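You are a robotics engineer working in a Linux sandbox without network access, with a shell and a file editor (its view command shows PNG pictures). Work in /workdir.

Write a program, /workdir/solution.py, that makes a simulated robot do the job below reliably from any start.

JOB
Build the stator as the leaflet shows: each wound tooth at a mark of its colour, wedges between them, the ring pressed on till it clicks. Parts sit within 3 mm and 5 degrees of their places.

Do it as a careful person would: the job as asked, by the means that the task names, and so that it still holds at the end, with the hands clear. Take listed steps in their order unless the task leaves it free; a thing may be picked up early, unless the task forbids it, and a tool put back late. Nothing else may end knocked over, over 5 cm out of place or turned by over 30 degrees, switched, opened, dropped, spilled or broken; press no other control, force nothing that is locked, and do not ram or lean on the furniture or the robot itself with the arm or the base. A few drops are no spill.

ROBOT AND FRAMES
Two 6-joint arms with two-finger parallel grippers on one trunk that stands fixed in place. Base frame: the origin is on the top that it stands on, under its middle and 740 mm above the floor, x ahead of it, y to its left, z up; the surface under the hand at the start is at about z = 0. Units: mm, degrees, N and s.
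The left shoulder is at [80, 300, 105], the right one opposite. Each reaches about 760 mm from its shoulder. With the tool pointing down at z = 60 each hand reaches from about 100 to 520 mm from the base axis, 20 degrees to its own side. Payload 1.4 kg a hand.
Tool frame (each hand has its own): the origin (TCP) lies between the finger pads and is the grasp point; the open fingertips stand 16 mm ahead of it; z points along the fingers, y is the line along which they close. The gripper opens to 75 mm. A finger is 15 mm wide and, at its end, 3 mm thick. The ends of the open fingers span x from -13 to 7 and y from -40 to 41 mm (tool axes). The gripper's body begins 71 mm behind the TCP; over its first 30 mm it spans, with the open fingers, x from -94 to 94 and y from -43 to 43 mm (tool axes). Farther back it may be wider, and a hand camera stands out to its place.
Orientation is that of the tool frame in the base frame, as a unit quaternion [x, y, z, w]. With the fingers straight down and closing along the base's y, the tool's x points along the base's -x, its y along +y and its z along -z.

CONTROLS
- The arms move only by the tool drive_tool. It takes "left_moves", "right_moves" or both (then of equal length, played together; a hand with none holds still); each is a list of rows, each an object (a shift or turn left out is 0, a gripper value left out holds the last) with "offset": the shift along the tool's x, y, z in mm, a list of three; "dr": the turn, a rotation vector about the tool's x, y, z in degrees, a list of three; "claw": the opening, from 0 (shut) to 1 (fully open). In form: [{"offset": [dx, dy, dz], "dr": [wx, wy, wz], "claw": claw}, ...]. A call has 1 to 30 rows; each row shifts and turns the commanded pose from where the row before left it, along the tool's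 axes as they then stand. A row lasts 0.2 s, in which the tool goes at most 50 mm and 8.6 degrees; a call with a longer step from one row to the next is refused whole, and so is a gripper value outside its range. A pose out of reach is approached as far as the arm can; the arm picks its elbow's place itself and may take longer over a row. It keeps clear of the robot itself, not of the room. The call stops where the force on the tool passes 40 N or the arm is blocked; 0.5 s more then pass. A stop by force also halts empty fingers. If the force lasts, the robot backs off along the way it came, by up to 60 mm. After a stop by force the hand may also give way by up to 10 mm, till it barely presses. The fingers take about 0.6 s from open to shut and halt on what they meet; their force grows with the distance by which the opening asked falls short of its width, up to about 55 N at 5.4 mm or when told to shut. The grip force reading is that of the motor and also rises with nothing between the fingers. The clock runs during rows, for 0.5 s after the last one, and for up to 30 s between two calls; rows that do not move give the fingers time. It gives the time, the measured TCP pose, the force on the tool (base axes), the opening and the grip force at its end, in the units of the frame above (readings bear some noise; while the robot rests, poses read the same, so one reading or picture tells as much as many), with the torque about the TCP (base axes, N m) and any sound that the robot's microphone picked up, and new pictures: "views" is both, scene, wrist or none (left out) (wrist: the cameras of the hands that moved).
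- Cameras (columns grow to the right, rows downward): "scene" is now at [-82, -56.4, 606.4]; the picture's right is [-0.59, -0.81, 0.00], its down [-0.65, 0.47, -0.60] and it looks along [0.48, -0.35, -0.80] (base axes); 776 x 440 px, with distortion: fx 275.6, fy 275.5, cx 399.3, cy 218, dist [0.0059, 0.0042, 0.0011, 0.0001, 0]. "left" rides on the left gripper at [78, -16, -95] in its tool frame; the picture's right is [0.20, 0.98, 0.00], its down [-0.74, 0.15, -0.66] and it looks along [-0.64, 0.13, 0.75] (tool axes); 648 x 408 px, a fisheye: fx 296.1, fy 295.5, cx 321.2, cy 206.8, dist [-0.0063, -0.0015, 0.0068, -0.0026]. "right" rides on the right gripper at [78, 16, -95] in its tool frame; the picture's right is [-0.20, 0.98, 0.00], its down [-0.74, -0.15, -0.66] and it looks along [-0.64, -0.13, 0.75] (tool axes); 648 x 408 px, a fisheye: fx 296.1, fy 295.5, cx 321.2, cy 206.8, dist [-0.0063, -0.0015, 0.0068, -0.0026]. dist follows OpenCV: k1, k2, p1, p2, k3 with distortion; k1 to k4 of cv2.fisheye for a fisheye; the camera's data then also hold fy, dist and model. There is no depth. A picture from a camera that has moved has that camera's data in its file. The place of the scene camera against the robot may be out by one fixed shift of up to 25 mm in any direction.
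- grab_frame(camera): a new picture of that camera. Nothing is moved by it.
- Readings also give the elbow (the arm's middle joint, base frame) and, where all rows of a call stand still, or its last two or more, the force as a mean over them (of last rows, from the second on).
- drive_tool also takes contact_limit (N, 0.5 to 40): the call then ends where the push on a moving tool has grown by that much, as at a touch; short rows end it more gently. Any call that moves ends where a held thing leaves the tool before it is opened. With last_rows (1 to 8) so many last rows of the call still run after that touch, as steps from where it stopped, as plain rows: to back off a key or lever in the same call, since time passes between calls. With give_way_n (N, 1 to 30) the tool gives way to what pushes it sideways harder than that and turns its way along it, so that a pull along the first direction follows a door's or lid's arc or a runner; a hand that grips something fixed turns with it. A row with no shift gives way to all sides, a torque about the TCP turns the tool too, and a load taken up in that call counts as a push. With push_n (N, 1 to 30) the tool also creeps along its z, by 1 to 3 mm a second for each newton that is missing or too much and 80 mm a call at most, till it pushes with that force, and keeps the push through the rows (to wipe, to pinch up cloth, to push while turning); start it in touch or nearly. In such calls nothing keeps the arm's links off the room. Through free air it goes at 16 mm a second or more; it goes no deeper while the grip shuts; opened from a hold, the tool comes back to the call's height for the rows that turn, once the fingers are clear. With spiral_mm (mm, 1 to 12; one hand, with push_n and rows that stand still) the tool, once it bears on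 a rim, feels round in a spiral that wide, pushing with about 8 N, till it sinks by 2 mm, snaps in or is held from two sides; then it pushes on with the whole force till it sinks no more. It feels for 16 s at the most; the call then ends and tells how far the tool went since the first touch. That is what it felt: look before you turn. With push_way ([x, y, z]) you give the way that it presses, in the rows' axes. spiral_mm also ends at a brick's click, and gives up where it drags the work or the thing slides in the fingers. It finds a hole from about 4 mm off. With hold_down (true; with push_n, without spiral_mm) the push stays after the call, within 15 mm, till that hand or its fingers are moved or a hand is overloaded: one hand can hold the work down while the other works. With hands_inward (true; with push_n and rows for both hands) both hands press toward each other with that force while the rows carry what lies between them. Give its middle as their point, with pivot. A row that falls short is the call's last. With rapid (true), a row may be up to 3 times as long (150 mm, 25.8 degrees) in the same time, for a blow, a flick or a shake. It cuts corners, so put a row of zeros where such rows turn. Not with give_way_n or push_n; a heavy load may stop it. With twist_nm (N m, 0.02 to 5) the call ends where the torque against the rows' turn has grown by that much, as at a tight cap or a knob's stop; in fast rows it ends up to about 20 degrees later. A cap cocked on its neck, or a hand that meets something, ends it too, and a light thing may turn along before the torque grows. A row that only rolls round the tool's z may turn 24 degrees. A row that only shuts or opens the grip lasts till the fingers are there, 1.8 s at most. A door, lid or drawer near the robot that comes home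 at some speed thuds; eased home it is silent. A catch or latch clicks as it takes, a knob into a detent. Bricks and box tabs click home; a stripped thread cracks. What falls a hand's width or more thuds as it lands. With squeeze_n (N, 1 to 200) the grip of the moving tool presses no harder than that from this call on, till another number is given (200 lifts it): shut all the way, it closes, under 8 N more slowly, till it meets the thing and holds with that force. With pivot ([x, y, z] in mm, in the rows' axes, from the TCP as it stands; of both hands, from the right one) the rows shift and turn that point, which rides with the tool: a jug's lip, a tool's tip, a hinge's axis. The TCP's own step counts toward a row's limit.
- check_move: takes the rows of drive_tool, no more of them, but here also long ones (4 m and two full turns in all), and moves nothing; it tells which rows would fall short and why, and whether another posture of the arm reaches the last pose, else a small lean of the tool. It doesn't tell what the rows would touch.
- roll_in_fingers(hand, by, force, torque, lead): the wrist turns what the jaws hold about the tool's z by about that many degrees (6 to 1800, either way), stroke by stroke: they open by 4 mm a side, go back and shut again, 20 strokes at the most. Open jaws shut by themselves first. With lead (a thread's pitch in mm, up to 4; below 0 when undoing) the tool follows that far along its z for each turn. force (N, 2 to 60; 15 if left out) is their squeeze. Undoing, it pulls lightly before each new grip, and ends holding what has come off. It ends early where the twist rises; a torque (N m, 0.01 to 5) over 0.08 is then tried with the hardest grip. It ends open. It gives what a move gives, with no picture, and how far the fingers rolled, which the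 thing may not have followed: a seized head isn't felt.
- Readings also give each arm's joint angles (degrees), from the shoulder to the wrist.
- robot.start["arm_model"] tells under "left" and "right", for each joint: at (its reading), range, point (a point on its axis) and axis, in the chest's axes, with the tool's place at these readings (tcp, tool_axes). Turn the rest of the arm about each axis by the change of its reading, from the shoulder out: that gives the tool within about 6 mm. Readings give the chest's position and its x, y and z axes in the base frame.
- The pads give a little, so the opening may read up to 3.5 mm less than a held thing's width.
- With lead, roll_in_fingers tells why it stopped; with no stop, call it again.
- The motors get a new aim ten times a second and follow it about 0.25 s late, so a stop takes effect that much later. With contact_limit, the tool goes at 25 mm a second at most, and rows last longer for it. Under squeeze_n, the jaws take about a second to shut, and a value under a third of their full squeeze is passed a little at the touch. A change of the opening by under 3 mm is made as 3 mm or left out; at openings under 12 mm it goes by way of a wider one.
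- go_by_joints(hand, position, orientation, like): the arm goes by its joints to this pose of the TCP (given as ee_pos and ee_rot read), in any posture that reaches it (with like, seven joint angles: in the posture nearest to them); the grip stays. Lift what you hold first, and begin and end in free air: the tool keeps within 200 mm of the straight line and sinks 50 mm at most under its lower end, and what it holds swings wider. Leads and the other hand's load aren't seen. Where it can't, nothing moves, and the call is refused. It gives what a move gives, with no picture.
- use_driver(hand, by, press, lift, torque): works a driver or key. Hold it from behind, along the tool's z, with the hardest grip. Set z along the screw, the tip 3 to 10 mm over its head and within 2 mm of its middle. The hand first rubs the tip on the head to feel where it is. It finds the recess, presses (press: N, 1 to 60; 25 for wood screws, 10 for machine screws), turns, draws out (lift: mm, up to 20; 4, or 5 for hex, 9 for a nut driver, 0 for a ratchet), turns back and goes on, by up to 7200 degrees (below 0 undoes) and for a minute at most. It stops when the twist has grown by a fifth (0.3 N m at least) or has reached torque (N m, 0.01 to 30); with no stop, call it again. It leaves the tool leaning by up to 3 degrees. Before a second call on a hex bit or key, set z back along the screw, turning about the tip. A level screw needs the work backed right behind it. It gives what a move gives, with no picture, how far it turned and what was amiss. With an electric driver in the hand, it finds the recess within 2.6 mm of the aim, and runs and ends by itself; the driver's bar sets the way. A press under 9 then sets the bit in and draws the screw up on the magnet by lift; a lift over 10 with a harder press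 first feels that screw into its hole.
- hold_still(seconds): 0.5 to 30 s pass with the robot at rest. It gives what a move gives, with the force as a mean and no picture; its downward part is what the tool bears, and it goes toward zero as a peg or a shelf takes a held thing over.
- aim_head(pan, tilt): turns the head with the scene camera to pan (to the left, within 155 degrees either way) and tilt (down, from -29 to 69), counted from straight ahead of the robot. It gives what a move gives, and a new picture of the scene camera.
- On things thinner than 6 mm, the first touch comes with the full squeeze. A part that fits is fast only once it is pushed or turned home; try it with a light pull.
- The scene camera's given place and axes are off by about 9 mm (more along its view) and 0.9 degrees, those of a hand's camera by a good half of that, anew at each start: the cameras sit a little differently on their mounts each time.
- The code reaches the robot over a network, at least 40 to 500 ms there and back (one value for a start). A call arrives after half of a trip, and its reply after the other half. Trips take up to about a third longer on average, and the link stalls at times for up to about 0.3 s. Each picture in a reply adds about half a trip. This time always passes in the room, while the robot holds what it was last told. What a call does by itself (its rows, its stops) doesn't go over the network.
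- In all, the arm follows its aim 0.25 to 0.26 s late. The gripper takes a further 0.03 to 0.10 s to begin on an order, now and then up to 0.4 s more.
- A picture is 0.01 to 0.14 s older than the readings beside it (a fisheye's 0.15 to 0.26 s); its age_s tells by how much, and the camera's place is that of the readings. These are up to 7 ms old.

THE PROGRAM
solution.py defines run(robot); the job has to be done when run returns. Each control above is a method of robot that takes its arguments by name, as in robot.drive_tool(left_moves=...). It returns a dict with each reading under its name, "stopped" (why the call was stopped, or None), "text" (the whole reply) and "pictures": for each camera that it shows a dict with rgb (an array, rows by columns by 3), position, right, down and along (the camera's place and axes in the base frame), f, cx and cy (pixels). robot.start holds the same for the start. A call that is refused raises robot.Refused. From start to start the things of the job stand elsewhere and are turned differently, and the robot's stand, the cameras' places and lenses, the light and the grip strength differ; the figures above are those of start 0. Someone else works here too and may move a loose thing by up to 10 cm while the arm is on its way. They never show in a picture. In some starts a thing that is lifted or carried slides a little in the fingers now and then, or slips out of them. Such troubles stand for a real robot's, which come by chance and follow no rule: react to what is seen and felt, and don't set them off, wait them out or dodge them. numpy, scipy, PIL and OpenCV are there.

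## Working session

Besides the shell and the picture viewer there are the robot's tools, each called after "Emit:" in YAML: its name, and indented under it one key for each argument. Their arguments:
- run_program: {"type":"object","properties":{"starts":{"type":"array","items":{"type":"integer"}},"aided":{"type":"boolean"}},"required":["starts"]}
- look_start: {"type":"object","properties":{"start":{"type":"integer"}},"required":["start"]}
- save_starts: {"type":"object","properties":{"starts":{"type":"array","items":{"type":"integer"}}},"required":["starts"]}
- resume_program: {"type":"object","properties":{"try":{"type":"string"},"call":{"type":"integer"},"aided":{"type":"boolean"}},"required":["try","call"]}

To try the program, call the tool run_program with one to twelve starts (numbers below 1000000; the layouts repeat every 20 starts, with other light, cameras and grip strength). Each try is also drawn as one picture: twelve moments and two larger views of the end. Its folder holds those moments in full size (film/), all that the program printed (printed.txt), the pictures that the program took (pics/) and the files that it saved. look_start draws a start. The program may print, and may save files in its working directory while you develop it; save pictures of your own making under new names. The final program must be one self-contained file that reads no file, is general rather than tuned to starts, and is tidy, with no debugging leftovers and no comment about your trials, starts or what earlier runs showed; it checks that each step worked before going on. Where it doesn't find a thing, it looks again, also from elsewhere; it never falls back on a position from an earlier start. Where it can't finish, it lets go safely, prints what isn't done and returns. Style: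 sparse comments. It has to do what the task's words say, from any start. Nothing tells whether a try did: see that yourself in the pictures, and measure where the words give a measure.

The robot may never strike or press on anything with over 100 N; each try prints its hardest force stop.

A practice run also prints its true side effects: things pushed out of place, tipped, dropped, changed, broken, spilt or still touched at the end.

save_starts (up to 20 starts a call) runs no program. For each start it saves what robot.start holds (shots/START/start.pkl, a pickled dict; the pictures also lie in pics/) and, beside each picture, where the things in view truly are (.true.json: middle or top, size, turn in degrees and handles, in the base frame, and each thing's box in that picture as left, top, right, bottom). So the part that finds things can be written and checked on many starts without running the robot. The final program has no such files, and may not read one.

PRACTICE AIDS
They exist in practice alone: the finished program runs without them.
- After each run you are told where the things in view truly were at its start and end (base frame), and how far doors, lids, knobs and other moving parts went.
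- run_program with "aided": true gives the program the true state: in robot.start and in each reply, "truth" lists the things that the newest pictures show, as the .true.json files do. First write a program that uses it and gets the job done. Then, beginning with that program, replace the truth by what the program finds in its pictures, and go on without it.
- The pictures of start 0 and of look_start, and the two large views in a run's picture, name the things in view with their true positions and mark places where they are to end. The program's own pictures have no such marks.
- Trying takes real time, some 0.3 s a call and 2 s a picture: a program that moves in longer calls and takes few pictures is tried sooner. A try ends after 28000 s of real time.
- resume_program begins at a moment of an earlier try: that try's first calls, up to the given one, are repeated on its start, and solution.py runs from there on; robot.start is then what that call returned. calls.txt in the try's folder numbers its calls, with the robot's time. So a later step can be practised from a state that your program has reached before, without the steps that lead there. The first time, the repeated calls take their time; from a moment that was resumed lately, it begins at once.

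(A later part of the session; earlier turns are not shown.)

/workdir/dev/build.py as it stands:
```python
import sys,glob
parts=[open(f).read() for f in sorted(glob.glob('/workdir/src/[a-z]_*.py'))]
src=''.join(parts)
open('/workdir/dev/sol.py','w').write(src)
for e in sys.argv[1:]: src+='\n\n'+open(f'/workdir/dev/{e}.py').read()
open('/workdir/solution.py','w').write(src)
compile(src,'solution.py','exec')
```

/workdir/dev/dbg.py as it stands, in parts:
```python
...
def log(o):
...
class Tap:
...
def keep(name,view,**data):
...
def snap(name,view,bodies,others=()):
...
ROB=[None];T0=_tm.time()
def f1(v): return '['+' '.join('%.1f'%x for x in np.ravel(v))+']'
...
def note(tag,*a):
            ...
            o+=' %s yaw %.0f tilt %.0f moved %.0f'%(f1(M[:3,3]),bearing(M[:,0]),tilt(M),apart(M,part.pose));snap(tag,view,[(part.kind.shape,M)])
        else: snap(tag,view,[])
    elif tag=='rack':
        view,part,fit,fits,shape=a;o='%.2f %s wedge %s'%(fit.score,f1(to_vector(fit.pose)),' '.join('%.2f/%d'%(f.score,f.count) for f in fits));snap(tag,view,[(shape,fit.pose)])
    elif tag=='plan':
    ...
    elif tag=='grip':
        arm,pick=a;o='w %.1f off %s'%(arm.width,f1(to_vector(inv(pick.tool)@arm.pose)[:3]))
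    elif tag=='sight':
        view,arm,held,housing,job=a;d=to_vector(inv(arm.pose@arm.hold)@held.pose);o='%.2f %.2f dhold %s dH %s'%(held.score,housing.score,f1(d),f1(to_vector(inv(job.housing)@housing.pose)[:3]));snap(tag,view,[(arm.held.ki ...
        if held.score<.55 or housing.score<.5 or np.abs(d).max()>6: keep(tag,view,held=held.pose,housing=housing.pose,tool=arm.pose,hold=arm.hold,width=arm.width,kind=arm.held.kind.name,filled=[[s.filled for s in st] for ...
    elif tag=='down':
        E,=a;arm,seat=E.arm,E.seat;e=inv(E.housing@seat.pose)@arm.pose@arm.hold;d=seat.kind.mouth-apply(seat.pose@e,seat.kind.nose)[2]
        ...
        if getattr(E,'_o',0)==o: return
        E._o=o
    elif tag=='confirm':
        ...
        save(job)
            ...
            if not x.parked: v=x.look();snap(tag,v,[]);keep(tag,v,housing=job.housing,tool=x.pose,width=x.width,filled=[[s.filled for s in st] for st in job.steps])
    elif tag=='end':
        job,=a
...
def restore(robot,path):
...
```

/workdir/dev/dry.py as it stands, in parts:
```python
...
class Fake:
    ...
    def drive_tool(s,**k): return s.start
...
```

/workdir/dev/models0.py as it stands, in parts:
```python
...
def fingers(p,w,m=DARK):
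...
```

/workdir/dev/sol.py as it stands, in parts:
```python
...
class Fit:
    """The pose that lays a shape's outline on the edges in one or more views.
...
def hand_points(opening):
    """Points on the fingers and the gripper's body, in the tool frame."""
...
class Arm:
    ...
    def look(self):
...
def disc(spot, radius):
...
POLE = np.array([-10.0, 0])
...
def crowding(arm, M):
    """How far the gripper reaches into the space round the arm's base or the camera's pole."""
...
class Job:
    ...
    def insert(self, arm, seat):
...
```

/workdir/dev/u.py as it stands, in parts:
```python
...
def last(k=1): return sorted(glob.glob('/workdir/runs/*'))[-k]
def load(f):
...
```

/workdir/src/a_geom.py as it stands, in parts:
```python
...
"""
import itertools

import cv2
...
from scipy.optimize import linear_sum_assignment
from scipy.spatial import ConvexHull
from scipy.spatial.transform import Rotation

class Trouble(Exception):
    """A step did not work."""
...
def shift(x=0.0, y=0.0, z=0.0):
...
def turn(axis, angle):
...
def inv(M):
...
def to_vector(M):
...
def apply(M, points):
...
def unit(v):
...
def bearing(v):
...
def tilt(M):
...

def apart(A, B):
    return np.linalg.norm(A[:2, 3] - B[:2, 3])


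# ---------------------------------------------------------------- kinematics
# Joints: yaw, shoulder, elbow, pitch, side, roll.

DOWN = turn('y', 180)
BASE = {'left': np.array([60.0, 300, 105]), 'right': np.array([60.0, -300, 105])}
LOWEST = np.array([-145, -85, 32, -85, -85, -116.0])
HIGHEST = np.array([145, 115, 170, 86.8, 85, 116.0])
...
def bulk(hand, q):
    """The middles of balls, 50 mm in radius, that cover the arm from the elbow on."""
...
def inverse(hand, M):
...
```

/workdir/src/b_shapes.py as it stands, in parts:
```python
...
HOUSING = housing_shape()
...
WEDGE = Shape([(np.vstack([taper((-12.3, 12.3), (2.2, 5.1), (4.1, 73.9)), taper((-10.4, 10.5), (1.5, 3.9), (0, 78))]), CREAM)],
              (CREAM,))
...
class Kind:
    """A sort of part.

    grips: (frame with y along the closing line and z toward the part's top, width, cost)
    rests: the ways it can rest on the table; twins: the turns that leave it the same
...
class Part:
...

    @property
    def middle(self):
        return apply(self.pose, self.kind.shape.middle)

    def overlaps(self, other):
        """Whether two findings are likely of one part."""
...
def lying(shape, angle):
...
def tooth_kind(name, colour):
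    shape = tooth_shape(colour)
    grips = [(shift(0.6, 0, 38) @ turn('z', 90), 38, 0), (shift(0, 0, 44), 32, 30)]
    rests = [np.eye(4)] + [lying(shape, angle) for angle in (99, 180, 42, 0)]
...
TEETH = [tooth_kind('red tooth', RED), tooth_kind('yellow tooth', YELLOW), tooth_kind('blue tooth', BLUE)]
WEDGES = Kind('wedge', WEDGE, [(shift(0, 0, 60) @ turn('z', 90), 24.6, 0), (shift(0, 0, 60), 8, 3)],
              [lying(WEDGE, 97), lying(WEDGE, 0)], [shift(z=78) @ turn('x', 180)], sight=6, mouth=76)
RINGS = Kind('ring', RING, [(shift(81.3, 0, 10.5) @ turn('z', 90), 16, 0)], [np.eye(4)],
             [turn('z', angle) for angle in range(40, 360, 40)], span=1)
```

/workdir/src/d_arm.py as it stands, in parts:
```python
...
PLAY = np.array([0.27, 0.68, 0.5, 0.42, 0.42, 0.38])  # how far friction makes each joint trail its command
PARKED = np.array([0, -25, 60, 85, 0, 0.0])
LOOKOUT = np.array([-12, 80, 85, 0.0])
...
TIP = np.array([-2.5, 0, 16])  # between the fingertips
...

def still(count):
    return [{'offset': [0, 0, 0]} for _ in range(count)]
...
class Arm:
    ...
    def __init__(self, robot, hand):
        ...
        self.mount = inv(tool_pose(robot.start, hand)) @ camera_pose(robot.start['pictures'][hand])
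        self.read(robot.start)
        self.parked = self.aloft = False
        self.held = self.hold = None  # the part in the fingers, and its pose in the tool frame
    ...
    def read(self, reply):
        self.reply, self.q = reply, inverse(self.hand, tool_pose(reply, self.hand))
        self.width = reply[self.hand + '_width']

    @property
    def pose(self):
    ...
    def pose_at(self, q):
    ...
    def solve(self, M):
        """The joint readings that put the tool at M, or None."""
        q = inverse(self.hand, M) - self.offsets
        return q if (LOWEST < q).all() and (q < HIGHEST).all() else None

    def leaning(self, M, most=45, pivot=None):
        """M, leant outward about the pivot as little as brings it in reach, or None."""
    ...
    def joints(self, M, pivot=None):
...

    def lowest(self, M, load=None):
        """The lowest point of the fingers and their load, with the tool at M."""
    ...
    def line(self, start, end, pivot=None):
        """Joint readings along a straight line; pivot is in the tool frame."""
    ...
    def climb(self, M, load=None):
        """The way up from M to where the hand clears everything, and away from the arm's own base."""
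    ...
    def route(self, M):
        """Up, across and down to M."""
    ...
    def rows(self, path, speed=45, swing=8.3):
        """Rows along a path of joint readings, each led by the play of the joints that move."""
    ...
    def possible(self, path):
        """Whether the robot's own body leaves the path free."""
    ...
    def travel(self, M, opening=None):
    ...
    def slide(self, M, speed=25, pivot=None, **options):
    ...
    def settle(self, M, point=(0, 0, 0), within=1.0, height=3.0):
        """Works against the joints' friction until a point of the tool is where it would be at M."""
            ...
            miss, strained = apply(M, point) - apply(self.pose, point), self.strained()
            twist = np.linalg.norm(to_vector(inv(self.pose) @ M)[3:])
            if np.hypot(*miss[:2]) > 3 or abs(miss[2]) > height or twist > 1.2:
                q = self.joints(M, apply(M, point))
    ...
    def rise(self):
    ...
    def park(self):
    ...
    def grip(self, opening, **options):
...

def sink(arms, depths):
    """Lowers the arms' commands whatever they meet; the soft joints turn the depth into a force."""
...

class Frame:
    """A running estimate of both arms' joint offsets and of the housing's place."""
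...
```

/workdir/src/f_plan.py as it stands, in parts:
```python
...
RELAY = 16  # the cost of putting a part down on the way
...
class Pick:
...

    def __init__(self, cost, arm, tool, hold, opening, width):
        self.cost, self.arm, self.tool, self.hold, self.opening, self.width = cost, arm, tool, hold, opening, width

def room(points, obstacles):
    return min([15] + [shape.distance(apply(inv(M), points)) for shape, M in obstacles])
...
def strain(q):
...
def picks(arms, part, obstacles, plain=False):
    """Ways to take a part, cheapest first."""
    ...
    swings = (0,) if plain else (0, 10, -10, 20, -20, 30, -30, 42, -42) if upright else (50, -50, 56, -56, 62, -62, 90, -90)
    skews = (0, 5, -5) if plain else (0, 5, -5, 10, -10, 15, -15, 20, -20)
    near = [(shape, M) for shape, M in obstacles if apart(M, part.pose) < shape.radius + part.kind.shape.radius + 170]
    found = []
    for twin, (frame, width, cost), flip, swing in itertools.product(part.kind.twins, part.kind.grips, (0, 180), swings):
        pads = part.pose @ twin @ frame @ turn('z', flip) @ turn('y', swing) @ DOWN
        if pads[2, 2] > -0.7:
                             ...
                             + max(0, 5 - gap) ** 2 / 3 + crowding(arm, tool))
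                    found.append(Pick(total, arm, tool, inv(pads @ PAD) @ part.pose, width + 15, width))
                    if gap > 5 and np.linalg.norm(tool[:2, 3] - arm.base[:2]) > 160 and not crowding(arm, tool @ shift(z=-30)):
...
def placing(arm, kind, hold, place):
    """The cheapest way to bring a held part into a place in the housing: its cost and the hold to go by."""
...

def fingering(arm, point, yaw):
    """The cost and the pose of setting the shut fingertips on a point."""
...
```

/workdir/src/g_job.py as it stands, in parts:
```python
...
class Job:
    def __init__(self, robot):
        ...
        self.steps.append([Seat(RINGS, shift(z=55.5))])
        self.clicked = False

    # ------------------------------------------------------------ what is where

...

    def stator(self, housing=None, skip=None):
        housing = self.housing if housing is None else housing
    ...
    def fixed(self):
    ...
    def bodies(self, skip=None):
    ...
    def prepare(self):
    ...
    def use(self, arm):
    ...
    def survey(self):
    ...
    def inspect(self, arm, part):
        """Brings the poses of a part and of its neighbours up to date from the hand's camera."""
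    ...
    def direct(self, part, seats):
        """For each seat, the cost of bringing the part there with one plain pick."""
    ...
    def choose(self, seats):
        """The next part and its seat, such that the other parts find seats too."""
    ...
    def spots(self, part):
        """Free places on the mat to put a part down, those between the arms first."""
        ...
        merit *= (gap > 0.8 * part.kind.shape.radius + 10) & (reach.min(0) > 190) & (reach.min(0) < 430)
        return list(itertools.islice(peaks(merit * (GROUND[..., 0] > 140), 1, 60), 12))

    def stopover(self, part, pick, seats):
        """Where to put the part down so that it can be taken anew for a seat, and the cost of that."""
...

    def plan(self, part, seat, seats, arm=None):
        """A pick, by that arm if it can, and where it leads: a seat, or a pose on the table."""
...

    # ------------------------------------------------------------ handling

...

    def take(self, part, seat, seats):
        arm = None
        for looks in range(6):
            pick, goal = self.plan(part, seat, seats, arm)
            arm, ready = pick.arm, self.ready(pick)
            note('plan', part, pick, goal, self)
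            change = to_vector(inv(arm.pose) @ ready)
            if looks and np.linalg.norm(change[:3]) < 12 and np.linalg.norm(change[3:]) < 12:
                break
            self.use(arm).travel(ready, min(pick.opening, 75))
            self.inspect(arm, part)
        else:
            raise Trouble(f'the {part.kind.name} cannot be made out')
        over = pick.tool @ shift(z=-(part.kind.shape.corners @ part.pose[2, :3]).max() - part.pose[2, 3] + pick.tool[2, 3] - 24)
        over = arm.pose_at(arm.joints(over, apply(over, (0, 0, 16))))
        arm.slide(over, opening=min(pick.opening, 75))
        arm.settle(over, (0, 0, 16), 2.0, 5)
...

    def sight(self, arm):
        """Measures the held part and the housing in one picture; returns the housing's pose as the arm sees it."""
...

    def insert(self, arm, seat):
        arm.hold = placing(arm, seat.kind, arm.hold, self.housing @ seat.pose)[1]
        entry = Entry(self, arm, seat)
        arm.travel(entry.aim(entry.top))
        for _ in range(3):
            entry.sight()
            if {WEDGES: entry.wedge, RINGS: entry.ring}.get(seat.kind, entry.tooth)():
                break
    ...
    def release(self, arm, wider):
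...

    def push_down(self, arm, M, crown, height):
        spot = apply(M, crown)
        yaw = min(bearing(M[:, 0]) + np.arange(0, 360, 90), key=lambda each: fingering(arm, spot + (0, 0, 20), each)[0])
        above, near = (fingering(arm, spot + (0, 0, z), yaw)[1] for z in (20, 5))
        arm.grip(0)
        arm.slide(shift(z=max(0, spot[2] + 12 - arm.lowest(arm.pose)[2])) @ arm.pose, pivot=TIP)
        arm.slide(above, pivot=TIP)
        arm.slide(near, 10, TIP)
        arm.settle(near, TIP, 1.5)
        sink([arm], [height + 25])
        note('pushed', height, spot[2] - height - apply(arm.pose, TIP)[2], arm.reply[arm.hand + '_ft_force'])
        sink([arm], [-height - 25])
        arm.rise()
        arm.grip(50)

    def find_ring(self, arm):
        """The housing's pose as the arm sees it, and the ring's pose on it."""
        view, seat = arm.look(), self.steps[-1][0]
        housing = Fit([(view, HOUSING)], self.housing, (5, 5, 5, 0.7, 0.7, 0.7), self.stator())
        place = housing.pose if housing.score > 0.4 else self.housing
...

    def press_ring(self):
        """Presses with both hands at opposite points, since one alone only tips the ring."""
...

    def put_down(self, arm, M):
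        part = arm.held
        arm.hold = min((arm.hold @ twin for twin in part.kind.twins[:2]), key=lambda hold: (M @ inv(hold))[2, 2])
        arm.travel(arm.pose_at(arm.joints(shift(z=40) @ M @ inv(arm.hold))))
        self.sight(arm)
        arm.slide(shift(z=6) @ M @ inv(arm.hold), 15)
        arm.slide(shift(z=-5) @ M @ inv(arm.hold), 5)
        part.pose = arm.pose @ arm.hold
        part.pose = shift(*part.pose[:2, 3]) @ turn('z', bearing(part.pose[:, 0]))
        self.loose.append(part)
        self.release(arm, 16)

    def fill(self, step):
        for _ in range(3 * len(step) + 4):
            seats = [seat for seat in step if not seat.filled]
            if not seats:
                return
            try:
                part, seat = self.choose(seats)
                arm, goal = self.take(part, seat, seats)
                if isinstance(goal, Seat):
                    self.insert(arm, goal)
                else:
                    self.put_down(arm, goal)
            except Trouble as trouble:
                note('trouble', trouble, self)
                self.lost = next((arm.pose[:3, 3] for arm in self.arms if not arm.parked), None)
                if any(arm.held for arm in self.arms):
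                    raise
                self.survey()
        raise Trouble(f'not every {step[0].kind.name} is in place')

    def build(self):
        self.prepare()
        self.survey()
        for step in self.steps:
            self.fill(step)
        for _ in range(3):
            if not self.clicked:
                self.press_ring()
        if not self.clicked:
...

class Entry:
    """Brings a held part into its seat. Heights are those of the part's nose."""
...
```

```bash
cd /workdir; export OMP_NUM_THREADS=1; python - <<'E'
p='src/a_geom.py';s=open(p).read()
s=s.replace("from scipy.spatial import ConvexHull\n","from scipy.spatial import ConvexHull, distance_matrix\n")
open(p,'w').write(s)
p='src/d_arm.py';s=open(p).read()
s=s.replace("PARKED = np","STIFFNESS = np.array([80, 80, 80, 10, 10, 10.0])  # N m per radian\nPARKED = np",1)
old=s[s.index('def sink(arms'):s.index('class Frame:')]
new='''def press(arms, postures, force):
    """Presses down with the fingertips, which bear on the work in these postures."""
    plans = [arm.rows([q + arm.bend(q, force)], 6, 2) for arm, q in zip(arms, postures)]
    count = max(len(plan[0]) for plan in plans) + 2
    reply = arms[0].robot.drive_tool(**{arm.hand + '_moves': (plan[0] + still(count))[:count] for arm, plan in zip(arms, plans)})
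    for arm, plan in zip(arms, plans):
        arm.read(reply)
        arm.lag = np.zeros(6) if reply['stopped'] else plan[1] - arm.q
    return reply


'''
s=s.replace(old,new)
s=s.replace('''        return q if (LOWEST < q).all() and (q < HIGHEST).all() else None
''','''        return q if allowed(q) else None
''')
s=s.replace('''def still(count):''','''def allowed(q):
    return (LOWEST < q).all() and (q < HIGHEST).all()


def still(count):''')
s=s.replace('''    def lowest(self, M, load=None):''','''    def bend(self, q, force):
        """How far the commands must lead the soft joints for the fingertips to press straight down."""
        levers = [apply(self.pose_at(q + axis), TIP)[2] - apply(self.pose_at(q), TIP)[2] for axis in np.eye(6)]
        return -np.degrees(force * np.degrees(levers) / 1000 / STIFFNESS)

    def lowest(self, M, load=None):''')
open(p,'w').write(s)

p='src/f_plan.py';s=open(p).read()
s=s[:s.index('def fingering(')]+'''def fingering(arm, frames):
    """Ways to press the shut fingertips on the origin of one of the frames, as cost and pose, cheapest first."""
    found = []
    for frame in frames:
        M = arm.leaning(shift(z=20) @ frame @ DOWN @ shift(*-TIP), 40, frame[:3, 3] + (0, 0, 20))
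        q = None if M is None else arm.solve(shift(z=-20) @ M)
        if q is not None and allowed(q + arm.bend(q, 20)):
            found.append((tilt(M @ DOWN) ** 2 / 80 + strain(q) + np.abs(arm.bend(q, 5)[3:]).sum(), arm.pose_at(q)))
    return sorted(found, key=lambda each: each[0])


def stances(arms, ring):
    """Ways for both hands to press on opposite points of the ring with the arms well apart, best first."""
    found = []
    for angle in range(30, 151, 15):
        ways = []
        for arm, side in zip(arms, (angle, angle + 180)):
            frames = [shift(*ring[:3, 3]) @ turn('z', side) @ shift(81.5, 0, 15) @ turn('y', lean) @ turn('z', yaw)
                      for lean in (0, 10, 20) for yaw in (60, 90, 120, -60, -90, -120)]
            ways.append([(cost, M, bulk(arm.hand, arm.solve(M))) for cost, M in fingering(arm, frames)])
        pairs = [(a[0] + b[0] + max(0, 160 - distance_matrix(a[2], b[2]).min()) ** 2 / 60, a[1], b[1])
                 for a, b in itertools.product(*ways)]
        found += sorted(pairs, key=lambda each: each[0])[:1]
    return [poses for _, *poses in sorted(found, key=lambda each: each[0])]
'''
open(p,'w').write(s)

p='src/g_job.py';s=open(p).read()
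old=s[s.index('    def push_down('):s.index('    def find_ring(')]
new='''    def push_down(self, arm, M, crown, height):
        spot = shift(*apply(M, crown)) @ turn('z', bearing(M[:, 0]))
        ways = fingering(arm, [spot @ turn('z', yaw) for yaw in range(0, 360, 45)])
        if not ways:
            raise Trouble('a part is out of reach')
        tool = ways[0][1]
        arm.grip(0)
        arm.slide(shift(z=max(0, spot[2, 3] + 12 - arm.lowest(arm.pose)[2])) @ arm.pose, pivot=TIP)
        arm.slide(shift(z=20) @ tool, pivot=TIP)
        arm.slide(shift(z=5) @ tool, 10, TIP)
        arm.settle(shift(z=5) @ tool, TIP, 1.5)
        home = arm.joints(shift(z=-height) @ tool)
        for force in (0, 10, 0):
            press([arm], [home], force)
            note('pushed', height, (apply(tool, TIP) - apply(arm.pose, TIP)), arm.reply[arm.hand + '_ft_force'])
        arm.rise()
        arm.grip(50)

'''
s=s.replace(old,new)
old=s[s.index('    def press_ring('):s.index('    def put_down(')]
new='''    def press_ring(self, attempt):
        """Presses with both hands at opposite points, since one alone only tips the ring."""
        for arm in self.arms:
            if arm not in self.known:
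                self.use(arm)
        for arm in self.arms:
            arm.park()
        ring, postures = self.housing @ self.steps[-1][0].pose, []
        choices = stances(self.arms, ring)
        for arm, tool in zip(self.arms, choices[attempt % len(choices)]):
            arm.travel(shift(z=20) @ tool, 40)
            place, seen = self.find_ring(arm)
            seen = place @ self.steps[-1][0].pose if seen is None else seen
            tool = shift(*apply(seen @ inv(ring) @ tool, TIP) - apply(tool, TIP)) @ tool
            arm.grip(0)
            arm.slide(shift(z=6) @ tool, 10, TIP)
            arm.settle(shift(z=5) @ tool, TIP, 1.5)
            postures.append(arm.joints(tool))
            note('stance', arm.hand, tilt(arm.pose @ DOWN), arm.q, apply(inv(seen) @ arm.pose, TIP))
        for force in (1, 4, 8, 12, 16, 20):
            reply = press(self.arms, postures, force)
            note('press', force, *[np.r_[apply(arm.pose, TIP) - apply(arm.pose_at(q), TIP), reply[arm.hand + '_ft_force']] for arm, q in zip(self.arms, postures)], reply.get('heard'))
            note('stiff', self.arms, reply)
            self.clicked = 'snap' in str(reply.get('heard'))
            if self.clicked or reply['stopped']:
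                break
        if not reply['stopped']:
            press(self.arms, postures, 0)
        for arm in self.arms:
            arm.rise()
        for arm in self.arms[::-1]:
            arm.park()

'''
s=s.replace(old,new)
s=s.replace('''        for _ in range(3):
            if not self.clicked:
                self.press_ring()''','''        for attempt in range(3):
            if not self.clicked:
                self.press_ring(attempt)''')
open(p,'w').write(s)

p='dev/dbg.py';s=open(p).read()
s=s.replace("    elif tag=='end':","""    elif tag=='stiff':
        arms,r=a
        for x in arms:
            J=np.array([to_vector(shift(*-x.pose[:3,3])@x.pose_at(x.q+d/100)@inv(x.pose)@shift(*x.pose[:3,3])) for d in np.eye(6)])*100
            tau=-(np.degrees(J[:,:3])@np.array(r[x.hand+'_ft_force'])/1000+J[:,3:]@np.array(r[x.hand+'_ft_torque']))
            o+='\\n      lag %s tau %s'%(f1(x.lag),np.array2string(tau,precision=2))
    elif tag=='end':""")
open(p,'w').write(s)
E
cat > dev/x_press.py <<'E'
def run(robot):
    ROB[0]=Tap(robot);job=restore(ROB[0],open('/workdir/dev/RES').read().strip())
    job.steps[-1][0].filled=True;job.loose=[]
    for a in job.arms: a.parked=a.aloft=True
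    try: job.press_ring(0);note('end',job)
    except Exception: log(_tb.format_exc());print('crash')
E
cat dev/RES; python dev/build.py dbg x_press; cat > dev/t.py <<'E'
from u import *
class FA(Arm):
    def __init__(s,h): s.hand=h;s.base=BASE[h];s.offsets=np.zeros(6);s.lag=np.zeros(6);s.held=None;s.width=40;s.aloft=True;s.q=PARKED.copy()
arms=[FA('left'),FA('right')]
L=pickle.load(open('dev/layouts.pkl','rb'))
for H in [L[k]['H'][:2,3] for k in (0,1,2,5,8,16)]+[(430,250),(300,0),(480,0),(350,320)]:
    t0=time.time();S=stances(arms,shift(*H,55.5));print(np.round(H),len(S),'%.1f'%(time.time()-t0))
    for P in S[:2]:
        qs=[a.solve(M) for a,M in zip(arms,P)];print('    ',[q.round() for q in qs],[round(tilt(M@DOWN)) for M in P],'gap %.0f'%(distance_matrix(bulk('left',qs[0]),bulk('right',qs[1])).min()-100))
E
python dev/t.py
```

```text
/workdir/runs/028_start22/state_469.pkl
[ 355. -258.] 8 0.5
     [array([-58.,  47.,  52.,  62.,  -1.,  88.]), array([-4., 24., 84., 72.,  0.,  4.])] [20, 0] gap 59
     [array([-56.,  51.,  42.,  71.,  -0., 101.]), array([-6., 20., 90., 74.,  9., 52.])] [16, 10] gap 61
[351.  41.] 9 0.5
     [array([-24.,  19.,  91.,  65.,  -9.,  24.]), array([ 32.,  24.,  85.,  65.,   8., -63.])] [10, 10] gap 63
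     [array([-25.,  12., 101.,  61.,  -8.,  40.]), array([ 31.,  34.,  71.,  72.,  10., -47.])] [10, 10] gap 65
[354. 242.] 9 0.5
     [array([  4.,  19.,  91.,  73.,  -9., -49.]), array([ 54.,  51.,  42.,  74.,   4., -99.])] [10, 13] gap 56
     [array([ 2., 24., 85., 72., -0., -2.]), array([ 57.,  42.,  60.,  58.,   1., -87.])] [0, 20] gap 62
[ 430. -145.] 9 0.5
     [array([-43.,  41.,  60.,  70.,  -3., 103.]), array([10., 43., 54., 81.,  9., 21.])] [10, 10] gap 60
     [array([-40.,  50.,  44.,  78.,  -6.,  85.]), array([10., 39., 62., 81., 10., 35.])] [10, 10] gap 58
[353. 141.] 9 0.5
     [array([ -8.,  15.,  97.,  67., -10.,   8.]), array([ 46.,  45.,  51.,  81.,  -0., -76.])] [10, 4] gap 52
     [array([ -6.,  21.,  89.,  71., -10.,  21.]), array([ 48.,  45.,  51.,  81.,   0., -63.])] [10, 3] gap 50
[351. -60.] 9 0.4
     [array([-34.,  36.,  67.,  74.,  -9.,  49.]), array([ 22.,  11., 103.,  61.,   8., -37.])] [10, 10] gap 65
     [array([-37.,  31.,  75.,  68.,  -8.,  37.]), array([ 18.,  16.,  97.,  64.,  10., -48.])] [10, 10] gap 66
[430 250] 7 0.5
     [array([  2.,  44.,  52.,  81.,  -7., -18.]), array([ 54.,  53.,  42.,  63.,  -0., -99.])] [7, 22] gap 54
     [array([  2.,  37.,  64.,  79.,   0., -17.]), array([ 49.,  53.,  42.,  62.,  -0., -94.])] [0, 23] gap 69
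[300   0] 9 0.4
     [array([-30.,  19.,  93.,  66., -10.,  45.]), array([ 36.,   7., 107.,  58.,   6., -51.])] [10, 10] gap 57
     [array([-36.,   7., 107.,  58.,  -6.,  51.]), array([ 30.,  19.,  93.,  66.,  10., -45.])] [10, 10] gap 57
[480   0] 9 0.5
     [array([-20.,  49.,  44.,  80.,  -9.,  50.]), array([ 25.,  49.,  43.,  78.,   0., -25.])] [11, 10] gap 60
     [array([-24.,  44.,  52.,  81.,   0.,  69.]), array([22., 50., 43., 73., 10., -7.])] [3, 18] gap 58
[350 320] 7 0.5
     [array([17., 22., 88., 71., -0., -2.]), array([67., 54., 42., 58.,  3., 98.])] [0, 27] gap 59
     [array([22., 14., 97., 68.,  0., 98.]), array([ 62.,  54.,  42.,  57.,  -1., -92.])] [0, 27] gap 59
```

Emit:
resume_program:
  try: "028_start22"
  call: 502
  aided: true

```text
start 22: the program ran to its end; ended at 922 s after 28 calls; force stops 0; side effects: none; picture: runs/031_start22/film.png
truly, at the start (base frame, mm): red wound tooth middle [419.0, 370.0, 34.0], turned -128.0 degrees; yellow wound tooth middle [140.0, 524.0, 34.0], turned 11.0 degrees; blue wound tooth middle [458.0, 461.0, 34.0], turned 26.0 degrees; red wound tooth middle [122.0, 427.0, 34.0], turned -16.0 degrees; yellow wound tooth middle [267.0, 571.0, 34.0], turned 6.0 degrees; blue wound tooth middle [364.0, 638.0, 34.0], turned 7.0 degrees; red wound tooth middle [196.0, 341.0, 34.0], turned 36.0 degrees; yellow wound tooth middle [237.0, 428.0, 34.0], turned -11.0 degrees; blue wound tooth middle [290.0, 344.0, 34.0], turned -34.0 degrees; cream spacer wedge middle [142.0, 100.0, 45.0], turned -87.0 degrees; cream spacer wedge middle [144.0, 48.0, 45.0], turned -87.0 degrees; cream spacer wedge middle [147.0, -4.0, 45.0], turned -87.0 degrees; cream spacer wedge middle [182.0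, 102.0, 45.0], turned -87.0 degrees; cream spacer wedge middle [184.0, 50.0, 45.0], turned -87.0 degrees; cream spacer wedge middle [187.0, -2.0, 45.0], turned -87.0 degrees; cream spacer wedge middle [222.0, 104.0, 45.0], turned -87.0 degrees
truly, at the end (base frame, mm): red wound tooth middle [296.0, 240.0, 42.0], turned 180.0 degrees; yellow wound tooth middle [410.0, 220.0, 42.0], turned -20.0 degrees; blue wound tooth middle [310.0, 278.0, 42.0], turned 140.0 degrees; red wound tooth middle [384.0, 189.0, 42.0], turned -60.0 degrees; yellow wound tooth middle [309.0, 202.0, 42.0], turned -140.0 degrees; blue wound tooth middle [410.0, 260.0, 42.0], turned 20.0 degrees; red wound tooth middle [384.0, 291.0, 42.0], turned 60.0 degrees; yellow wound tooth middle [345.0, 297.0, 42.0], turned 100.0 degrees; blue wound tooth middle [344.0, 182.0, 42.0], turned -99.0 degrees; cream spacer wedge middle [365.0, 297.0, 47.0], turned 80.0 degrees; cream spacer wedge middle [325.0, 290.0, 47.0], turned 120.0 degrees; cream spacer wedge middle [398.0, 204.0, 47.0], turned -41.0 degrees; cream spacer wedge middle [299.0, 261.0, 47.0], turned 160.0 degrees; cream spacer wedge middle [325.0, 190.0, 47.0], turned -119.0 degrees; cream spacer wedge middle [399.0, 277.0, 47.0], turned 41.0 degrees; cream spacer wedge middle [299.0, 220.0, 47.0], turned -160.0 degrees
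```

```bash
cd /workdir; cat $(ls -d runs/* | tail -1)/log.txt | cut -c1-260
```

```text
#11 s1 591s ring 0.88 0.70 at [-1.2 -1.1 -0.4 0.2 0.4 -0.0] dH [-1.1 -1.1 0.4]
#14 s1 593s stance left 9.91 [3.0 20.4 88.5 75.0 -10.1 -48.7] [78.5 20.8 19.2]
#16 s2 597s ring 0.48 0.76 at [0.8 -2.0 -2.8 2.1 0.4 -0.0] dH [-7.0 -6.9 4.6]
#19 s2 600s stance right 13.57 [52.8 49.2 43.9 73.9 4.0 -98.3] [-78.1 -20.1 21.6]
#20 s2 602s press 1 [0.1 1.2 2.7 0.5 -0.7 5.8] [0.9 1.0 3.0 -0.1 -0.2 3.9] None
#20 s2 602s stiff 
      lag [-0.1 0.9 1.2 -1.2 -0.2 0.3] tau [ 0.22  1.72  1.32 -0.14  0.08 -0.06]
      lag [0.3 1.0 1.5 -0.4 -0.7 0.3] tau [ 0.03  1.93  1.11  0.14 -0.16  0.04]
#21 s2 603s press 4 [0.4 0.6 2.3 2.7 0.0 8.9] [1.0 0.8 2.2 0.8 2.2 8.3] None
#21 s2 603s stiff 
      lag [-0.3 1.5 1.6 -1.9 0.3 -0.4] tau [ 0.06  2.65  2.54  0.24 -0.03  0.02]
      lag [0.2 2.4 1.3 2.1 -1.4 0.4] tau [-0.24  4.21  2.96  0.98 -0.44  0.15]
   #22 heard: snap
#22 s2 605s press 8 [0.4 0.0 1.0 0.3 0.1 9.5] [3.1 -1.5 -0.3 1.5 2.6 10.2] snap
#22 s2 605s stiff 
      lag [-0.3 2.3 2.0 -2.7 -0.5 -0.6] tau [-0.04  2.71  1.95 -0.44 -0.03 -0.09]
      lag [-0.0 3.8 1.9 3.5 -2.5 0.5] tau [-0.03  5.23  3.73  1.3  -0.49  0.22]
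#28 s2 614s end filled [3, 3, 3, 9, 1] clicked True t 921  tooth min [-0.9 -0.3 0.0 0.2 0.0] max [0.5 0.4 0.0 1.2 0.0] wedge min [-1.1 -0.6 0.0 -0.8 0.0] max [2.1 0.8 0.0 1.2 0.0]
```

```bash
cd /workdir; export OMP_NUM_THREADS=1
grep -av "check " runs/028_start29/log.txt | cut -c1-220 | tail -22; python - <<'E'
import sys; sys.path.insert(0,'dev')
from u import *
L=pickle.load(open('dev/layouts.pkl','rb'))
for k in range(20):
    o=''
    for t in L[k]['truth']:
        if 'tooth' not in t['name']: continue
        c=np.array(t['centre'][:2])
        for h in BASE:
            d=c-BASE[h][:2]
            if np.linalg.norm(d)<150: o+=' | %s %s r%.0f at %.0f yaw-rel %.0f'%(t['name'][:3],h[0],np.linalg.norm(d),bearing(d),(t['yaw']-bearing(d)+180)%360-180)
        if np.linalg.norm(c-POLE)<160: o+=' | pole %s'%c
    print(k,len([t for t in L[k]['truth'] if 'tooth' in t['name']]),o)
E
```

```text
#1854 s86 1175s inspect 0.57 [125.0 331.7 -0.9] yaw 15 tilt 1 moved 5
#1878 s86 1187s plan red tooth [125.9 332.0] left w38 cost 38.2 roll 45 tilt 25 -> seat -120
#1880 s87 1192s inspect 0.60 [124.8 326.9 -4.1] yaw 15 tilt 1 moved 5
#1923 s87 1210s plan red tooth [125.8 327.1] left w32 cost 46.0 roll 0 tilt 43 -> table [141.0 74.0]
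#1925 s88 1214s inspect 0.57 [124.7 331.9 -1.2] yaw 15 tilt 1 moved 5
#1926 s89 1217s trouble the red tooth cannot be made out @[180.0 335.7 103.7]
#1929 s90 1227s survey rin[425.0 -145.8] yel[280.0 426.3] yel[316.7 529.7] red[137.4 337.8] yel[153.0 447.5] blu[396.3 413.2] blu[437.1 495.6] blu[432.1 351.8] rack [188.9 -93.8] state [1.0 -1.6 2.8 2.5 -0.2 -1.8 2.1 -0.
#1931 s90 1231s plan red tooth [137.4 337.8] left w38 cost 17.2 roll 44 tilt 22 -> seat -120
#1933 s91 1235s inspect 0.58 [125.7 326.4 -4.3] yaw 15 tilt 1 moved 16
#1975 s91 1254s plan red tooth [126.7 326.7] left w32 cost 45.2 roll 0 tilt 43 -> table [141.0 74.0]
#1977 s92 1258s inspect 0.58 [124.5 331.2 -1.3] yaw 15 tilt 1 moved 5
#2002 s92 1270s plan red tooth [125.4 331.6] left w38 cost 40.3 roll 45 tilt 25 -> seat -120
#2004 s93 1275s inspect 0.61 [125.0 327.3 -3.3] yaw 15 tilt 1 moved 4
#2036 s93 1289s plan red tooth [126.1 327.5] left w38 cost 43.7 roll 87 tilt 23 -> seat -120
#2038 s94 1294s inspect 0.46 [122.9 333.9 -2.9] yaw 15 tilt 1 moved 7
#2070 s94 1309s plan red tooth [124.3 333.9] left w38 cost 42.6 roll -64 tilt 24 -> seat -120
#2072 s95 1313s inspect 0.46 [126.3 332.5 -3.2] yaw 15 tilt 1 moved 4
#2088 s95 1322s plan red tooth [127.2 332.5] left w38 cost 34.2 roll 46 tilt 25 -> seat -120
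#2090 s96 1326s inspect 0.61 [124.8 327.1 -3.8] yaw 15 tilt 1 moved 6
#2091 s97 1329s trouble the red tooth cannot be made out @[140.0 359.2 106.4]
#2094 s98 1339s survey rin[425.1 -145.8] yel[279.9 426.1] yel[316.7 529.5] yel[153.1 447.5] red[136.7 337.9] blu[437.0 495.4] blu[396.4 413.1] blu[432.1 351.7] rack [189.1 -93.8] state [1.0 -1.6 2.8 2.5 -0.2 -1.8 2.1 -0.
#2095 s98 1343s end filled [2, 0, 0, 0, 0] clicked False t 1627 teeth in 2
0 9 
1 9  | yel l r117 at -20 yaw-rel 3
2 9  | red l r141 at 64 yaw-rel -80 | red l r142 at 17 yaw-rel 19
3 9  | pole [121. -13.] | red r r123 at 58 yaw-rel 98
4 9  | yel l r112 at 11 yaw-rel 4
5 9  | pole [91. 18.]
6 9 
7 9  | red l r139 at 49 yaw-rel -27
8 8  | red l r144 at -36 yaw-rel 74
9 9  | red l r95 at 19 yaw-rel -4
10 9  | red l r101 at 6 yaw-rel -111
11 9  | red l r105 at -9 yaw-rel 14
12 9 
13 9  | yel l r111 at 5 yaw-rel -26
14 9  | pole [ 53. -94.]
15 9 
16 9  | yel l r104 at -16 yaw-rel -15
17 8  | red l r134 at -8 yaw-rel -25
18 9  | pole [130.  24.]
19 9  | yel l r148 at -44 yaw-rel 50 | pole [133.  37.]
```

```bash
cd /workdir; export OMP_NUM_THREADS=1; python - <<'E'
p='src/a_geom.py';s=open(p).read()
s=s.replace("import itertools\n","import heapq\nimport itertools\n")
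s=s.replace('''def apart(A, B):
    return np.linalg.norm(A[:2, 3] - B[:2, 3])
''','''def apart(A, B):
    return np.linalg.norm(A[:2, 3] - B[:2, 3])


def twist(A, B):
    return np.degrees(np.arccos(np.clip((np.sum(A[:3, :3] * B[:3, :3]) - 1) / 2, -1, 1)))
''')
open(p,'w').write(s)

p='src/b_shapes.py';s=open(p).read()
s=s.replace("grips: (frame with y along the closing line and z toward the part's top, width, cost)","grips: frame (y along the closing line, z toward the part's top), width, cost, whether it can seat the part")
s=s.replace("38, 0), (shift(0, 0, 44), 32, 30)]","38, 0, True), (shift(2, 0, 44), 35, 6, False)]")
s=s.replace("24.6, 0), (shift(0, 0, 60), 8, 3)]","24.6, 0, True), (shift(0, 0, 60), 8, 3, True)]")
s=s.replace("turn('z', 90), 16, 0)]","turn('z', 90), 16, 0, True)]")
open(p,'w').write(s)

p='src/d_arm.py';s=open(p).read()
s=s.replace('''            twist = np.linalg.norm(to_vector(inv(self.pose) @ M)[3:])
            if np.hypot(*miss[:2]) > 3 or abs(miss[2]) > height or twist > 1.2:''','''            if np.hypot(*miss[:2]) > 3 or abs(miss[2]) > height or twist(self.pose, M) > 1.2:''')
s=s.replace('''        self.read(robot.start)
        self.parked''','''        self.heard = ''
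        self.read(robot.start)
        self.parked''')
s=s.replace('''        self.width = reply[self.hand + '_width']
''','''        self.width = reply[self.hand + '_width']
        self.heard += str(reply.get('heard') or '')
''')
open(p,'w').write(s)

p='src/f_plan.py';s=open(p).read()
old=s[s.index('    def __init__(self, cost, arm, tool'):s.index('def room(')]
s=s.replace(old,'''    def __init__(self, cost, arm, tool, hold, opening, width, final):
        self.cost, self.arm, self.tool, self.hold = cost, arm, tool, hold
        self.opening, self.width, self.final = opening, width, final

    def like(self, other):
        return other is not None and self.arm is other.arm and twist(self.tool, other.tool) < 12


''')
s=s.replace("(0, 5, -5, 10, -10, 15, -15, 20, -20)","(0, 5, -5, 10, -10, 15, -15)")
s=s.replace("    for twin, (frame, width, cost), flip, swing in itertools.product(part.kind.twins, part.kind.grips, (0, 180), swings):\n",
"    grips = [grip for grip in part.kind.grips if grip[-1] or not plain]\n    for twin, (frame, width, cost, final), flip, swing in itertools.product(part.kind.twins, grips, (0, 180), swings):\n")
s=s.replace("width + 15, width))","width + 15 + abs(skew) / 3, width, final))")
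open(p,'w').write(s)

p='src/g_job.py';s=open(p).read()
old=s[s.index('    def plan(self'):s.index('    # ------------------------------------------------------------ handling')]
new='''    def plan(self, part, seat, seats, last=None):
        """A pick, like the last one if that will do, and where it leads: a seat, or a pose on the table."""
        queue = [(pick.cost + (pick.arm.parked if last is None else 15 * (not pick.like(last)) + 10 * (pick.arm is not last.arm)),
                  k, pick, None, None) for k, pick in enumerate(picks(self.arms, part, self.bodies(part)))]
        heapq.heapify(queue)
        while queue:
            total, k, pick, cost, goal = heapq.heappop(queue)
            if cost is None:
                costs = [placing(pick.arm, part.kind, pick.hold, self.housing @ each.pose)[0] + 8 * (each is not seat)
                         if pick.final else np.inf for each in seats]
                heapq.heappush(queue, (total + min(*costs, RELAY), k, pick, min(costs), seats[np.argmin(costs)]))
            elif (cost < np.inf or part.kind is not WEDGES) and self.feasible(part, pick, 4 if pick.like(last) else 14):
                if cost > RELAY and part.kind is not WEDGES:
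                    then, there = self.stopover(part, pick, seats)
                    if then + RELAY < cost:
                        return pick, there
                if cost < np.inf:
                    return pick, goal
        raise Trouble(f'no way to bring a {part.kind.name} to its place')

    def feasible(self, part, pick, margin):
        """Whether the arm reaches all the way and keeps a margin from the robot's own body."""
        arm, load = pick.arm, apply(pick.hold, part.kind.shape.corners)
        toward = min((spot[:2] - pick.tool[:2, 3] for spot in (POLE, *BASE.values())), key=np.linalg.norm)
        try:
            ready = self.ready(pick)
            path = arm.line(ready, pick.tool) + arm.climb(pick.tool, load)
            arm.route(ready)
        except Trouble:
            return False
        if np.linalg.norm(toward) > 230:
            return True
        self.use(arm)
        true = [inverse(arm.hand, shift(*unit(toward) * margin) @ arm.pose_at(q)) for q in path]
        return arm.possible(arm.route(ready) + path + true)

'''
s=s.replace(old,new)
old=s[s.index('    def take(self'):s.index('        over = pick.tool @ shift(z=-(part')]
new='''    def take(self, part, seat, seats):
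        pick = None
        for looks in range(6):
            pick, goal = self.plan(part, seat, seats, pick)
            arm, ready = pick.arm, self.ready(pick)
            note('plan', part, pick, goal, self)
            if looks and np.linalg.norm(arm.pose[:3, 3] - ready[:3, 3]) < 8 + 4 * looks and twist(arm.pose, ready) < 12:
                break
            self.use(arm).travel(ready, pick.opening)
            self.inspect(arm, part)
        else:
            raise Trouble(f'the {part.kind.name} cannot be made out')
'''
s=s.replace(old,new).replace("opening=min(pick.opening, 75))","opening=pick.opening)")
s=s.replace("GROUND[..., 0] > 140), 1, 60)","GROUND[..., 0] > 100) * ~disc(POLE, 190), 1, 60)")
s=s.replace("        self.clicked = False\n\n","\n")
s=s.replace('''    def stator(self, housing''','''    @property
    def clicked(self):
        return self.steps[-1][0].filled and any('snap' in arm.heard for arm in self.arms)

    def stator(self, housing''')
s=s.replace("            self.clicked = 'snap' in str(reply.get('heard'))\n","")
s=s.replace('''        entry = Entry(self, arm, seat)
''','''        entry = Entry(self, arm, seat)
        for each in self.arms:
            each.heard = ''
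''')
open(p,'w').write(s)
E
grep -n "def possible" -A6 src/d_arm.py; python dev/build.py dbg; grep -a "check" runs/028_start29/log.txt | cut -d' ' -f5- | sed 's/[0-9.]\+/N/g' | sort | uniq -c | sort -rn | head
```

```text
151:    def possible(self, path):
152-        """Whether the robot's own body leaves the path free."""
153-        reply = self.robot.check_move(**{self.hand + '_moves': self.rows(path, 250, 60)[0][:30]})
154-        note('check', reply['text'][:150])
155-        return 'fall short' not in reply['text']
156-
157-    def drive(self, rows, **options):
    184 left hand would fall short: row N, N, N, N, N (row N: the arm would meet the robot's body; short by N mm and N degrees; another posture of the
    120 left hand would fall short: row N, N, N, N (row N: the arm would meet the robot's body; short by N mm and N degrees; another posture of the ar
     83 left hand would fall short: row N, N, N, N, N (row N: the arm would meet the robot's body; short by N mm and N degrees; another posture of the 
     82 left hand would fall short: row N, N, N, N (row N: the arm would meet the robot's body; short by N mm and N degrees; another posture of the 
     75 left hand would fall short: row N, N, N (row N: the arm would meet the robot's body; short by N mm and N degrees; another posture of the arm re
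     73 left hand would fall short: row N, N, N, N (row N: the arm would meet the robot's body; short by N mm and N degrees; another posture of the arm
     68 every row is in reach
     66 left hand would fall short: row N, N, N (row N: the arm would meet the robot's body; short by N mm and N degrees; another posture of the arm 
     59 left hand would fall short: row N, N, N, N, N, N (row N: the arm would meet the robot's body; short by N mm and N degrees; another posture of t
     54 left hand would fall short: row N, N, N, N, N (row N: the arm would meet the robot's body; short by N mm and N degrees; another posture of th
```

```bash
cd /workdir; export OMP_NUM_THREADS=1; python - <<'E'
p='src/b_shapes.py';s=open(p).read()
s=s.replace("[lying(WEDGE, 97), lying(WEDGE, 0)]","[lying(WEDGE, 97), np.eye(4), lying(WEDGE, 0)]")
open(p,'w').write(s)

p='src/g_job.py';s=open(p).read()
old=s[s.index('    def stopover(self'):s.index('    def plan(self')]
new='''    def stands(self, part, arm, hold):
        """Poses on the mat in which the arm can leave a part, each with its cost."""
        obstacles = self.bodies(part)
        for spot, yaw, twin in itertools.product(self.spots(part), range(0, 360, 30), part.kind.twins[:2]):
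            there = shift(*spot) @ turn('z', yaw)
            tool = there @ inv(hold @ twin)
            q = arm.solve(tool) if tool[2, 2] < -0.4 else None
            if q is not None and not crowding(arm, tool):
                points = apply(tool, hand_points(55))
                if points[:, 2].min() > 3 and room(points, obstacles) > 8:
                    yield strain(q), there

    def stopover(self, part, pick, seats):
        """Where to put the part down so that it can be taken anew for a seat, and the cost of that."""
        best = np.inf, None
        for cost, there in self.stands(part, pick.arm, pick.hold):
            best = min(best, (cost + self.direct(Part(part.kind, there), seats).min(), there), key=lambda each: each[0])
            if best[0] < 5:
                break
        return best

'''
s=s.replace(old,new)
old=s[s.index('    def put_down(self'):s.index('class Entry:')]
new='''    def put_down(self, arm, M):
        part = arm.held
        arm.hold = min((arm.hold @ twin for twin in part.kind.twins[:2]), key=lambda hold: (M @ inv(hold))[2, 2])
        arm.travel(arm.pose_at(arm.joints(shift(z=40) @ M @ inv(arm.hold))))
        self.measure(arm, arm.look())
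        arm.slide(shift(z=6) @ M @ inv(arm.hold), 15)
        arm.slide(shift(z=-5) @ M @ inv(arm.hold), 5)
        part.pose, part.pocket = arm.pose @ arm.hold, None
        part.pose = shift(*part.pose[:2, 3]) @ turn('z', bearing(part.pose[:, 0]))
        self.loose.append(part)
        self.release(arm, 16)

    def let_go(self):
        """Leaves whatever a hand holds on the mat."""
        for arm in self.arms:
            try:
                if arm.held:
                    for _, there in itertools.islice(self.stands(arm.held, arm, arm.hold), 1):
                        self.put_down(arm, there)
                if arm.held:
                    spot = np.r_[self.spots(arm.held)[0], 5]
                    M = shift(*spot - arm.lowest(arm.pose)) @ arm.pose
                    arm.travel(M)
            except Trouble as trouble:
                note('trouble', trouble, self)
            if arm.held:
                self.release(arm, 16)

    def fill(self, step):
        for _ in range(3 * len(step) + 5):
            seats = [seat for seat in step if not seat.filled]
            if not seats:
                return
            try:
                part, seat = self.choose(seats)
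                arm, goal = self.take(part, seat, seats)
                if isinstance(goal, Seat):
                    self.insert(arm, goal)
                else:
                    self.put_down(arm, goal)
            except Trouble as trouble:
                note('trouble', trouble, self)
                self.lost = next((arm.pose[:3, 3] for arm in self.arms if not arm.parked), None)
                self.let_go()
                self.survey()
        raise Trouble(f'not every {step[0].kind.name} is in place')

    def build(self):
        self.prepare()
        self.survey()
        for step in self.steps:
            self.fill(step)
        for attempt in range(3):
            if not self.clicked:
                self.press_ring(attempt)
        if not self.clicked:
            raise Trouble('the ring has not clicked')


'''
s=s.replace(old,new)
old=s[s.index('    def sight(self, arm):'):s.index('    def insert(self')]
new='''    def measure(self, arm, view):
        """Finds out how the part lies in the fingers."""
        sights, others = [(view, arm.held.kind.shape)], self.fixed()
        fit = Fit(sights, arm.pose @ arm.hold, (3, 3, 4, 3, 3, 3), others)
        if fit.score < (0.4 if arm.held.kind is RINGS else 0.55):
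            slides = [shift(x, 0, z + 10) @ turn('y', angle) @ shift(z=-10)
                      for x, z, angle in itertools.product((0, -6, 6), (0, 6, 12), (0, -12, 12))]
            fit = max([fit] + [Fit(sights, arm.pose @ slide @ arm.hold, (3, 3, 4, 6, 6, 6), others, (6, 3, 2))
                               for slide in slides], key=lambda each: each.count)
        note('held', view, arm, fit, self)
        if fit.score > 0.3:
            arm.hold = inv(arm.pose) @ fit.pose
        return fit.score > 0.3

    def sight(self, arm):
        """Measures the held part and the housing in one picture; returns the housing's pose as the arm sees it."""
        view = arm.look()
        if not self.measure(arm, view):
            raise Trouble(f'the {arm.held.kind.name} cannot be made out in the fingers')
        others = self.stator() + [(arm.held.kind.shape, arm.pose @ arm.hold)]
        fit = Fit([(view, HOUSING)], self.housing, (5, 5, 5, 0.7, 0.7, 0.7), others)
        note('sight', view, arm, fit, self)
        return fit.pose if fit.score > 0.4 else self.housing

'''
s=s.replace(old,new)
s=s.replace("            note('stiff', self.arms, reply)\n","")
open(p,'w').write(s)

p='dev/dbg.py';s=open(p).read()
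old=s[s.index("    elif tag=='sight':"):s.index("    elif tag=='down':")]
new='''    elif tag=='held':
        view,arm,held,job=a;d=to_vector(inv(arm.pose@arm.hold)@held.pose);job._h='%.2f dhold %s'%(held.score,f1(d))
        if held.score<.5 or np.abs(d).max()>6:
            snap(tag,view,[(arm.held.kind.shape,held.pose)]);keep(tag,view,held=held.pose,housing=job.housing,tool=arm.pose,hold=arm.hold,width=arm.width,kind=arm.held.kind.name,filled=[[s.filled for s in st] for st in job.steps]);o=job._h
        else: return
    elif tag=='sight':
        view,arm,housing,job=a;o='%s H %.2f dH %s'%(job._h,housing.score,f1(to_vector(inv(job.housing)@housing.pose)[:3]));snap(tag,view,[(arm.held.kind.shape,arm.pose@arm.hold),(HOUSING,housing.pose)],job.stator(housing.pose))
'''
s=s.replace(old,new)
open(p,'w').write(s)
E
python dev/build.py dbg
```

```text
(no output)
```

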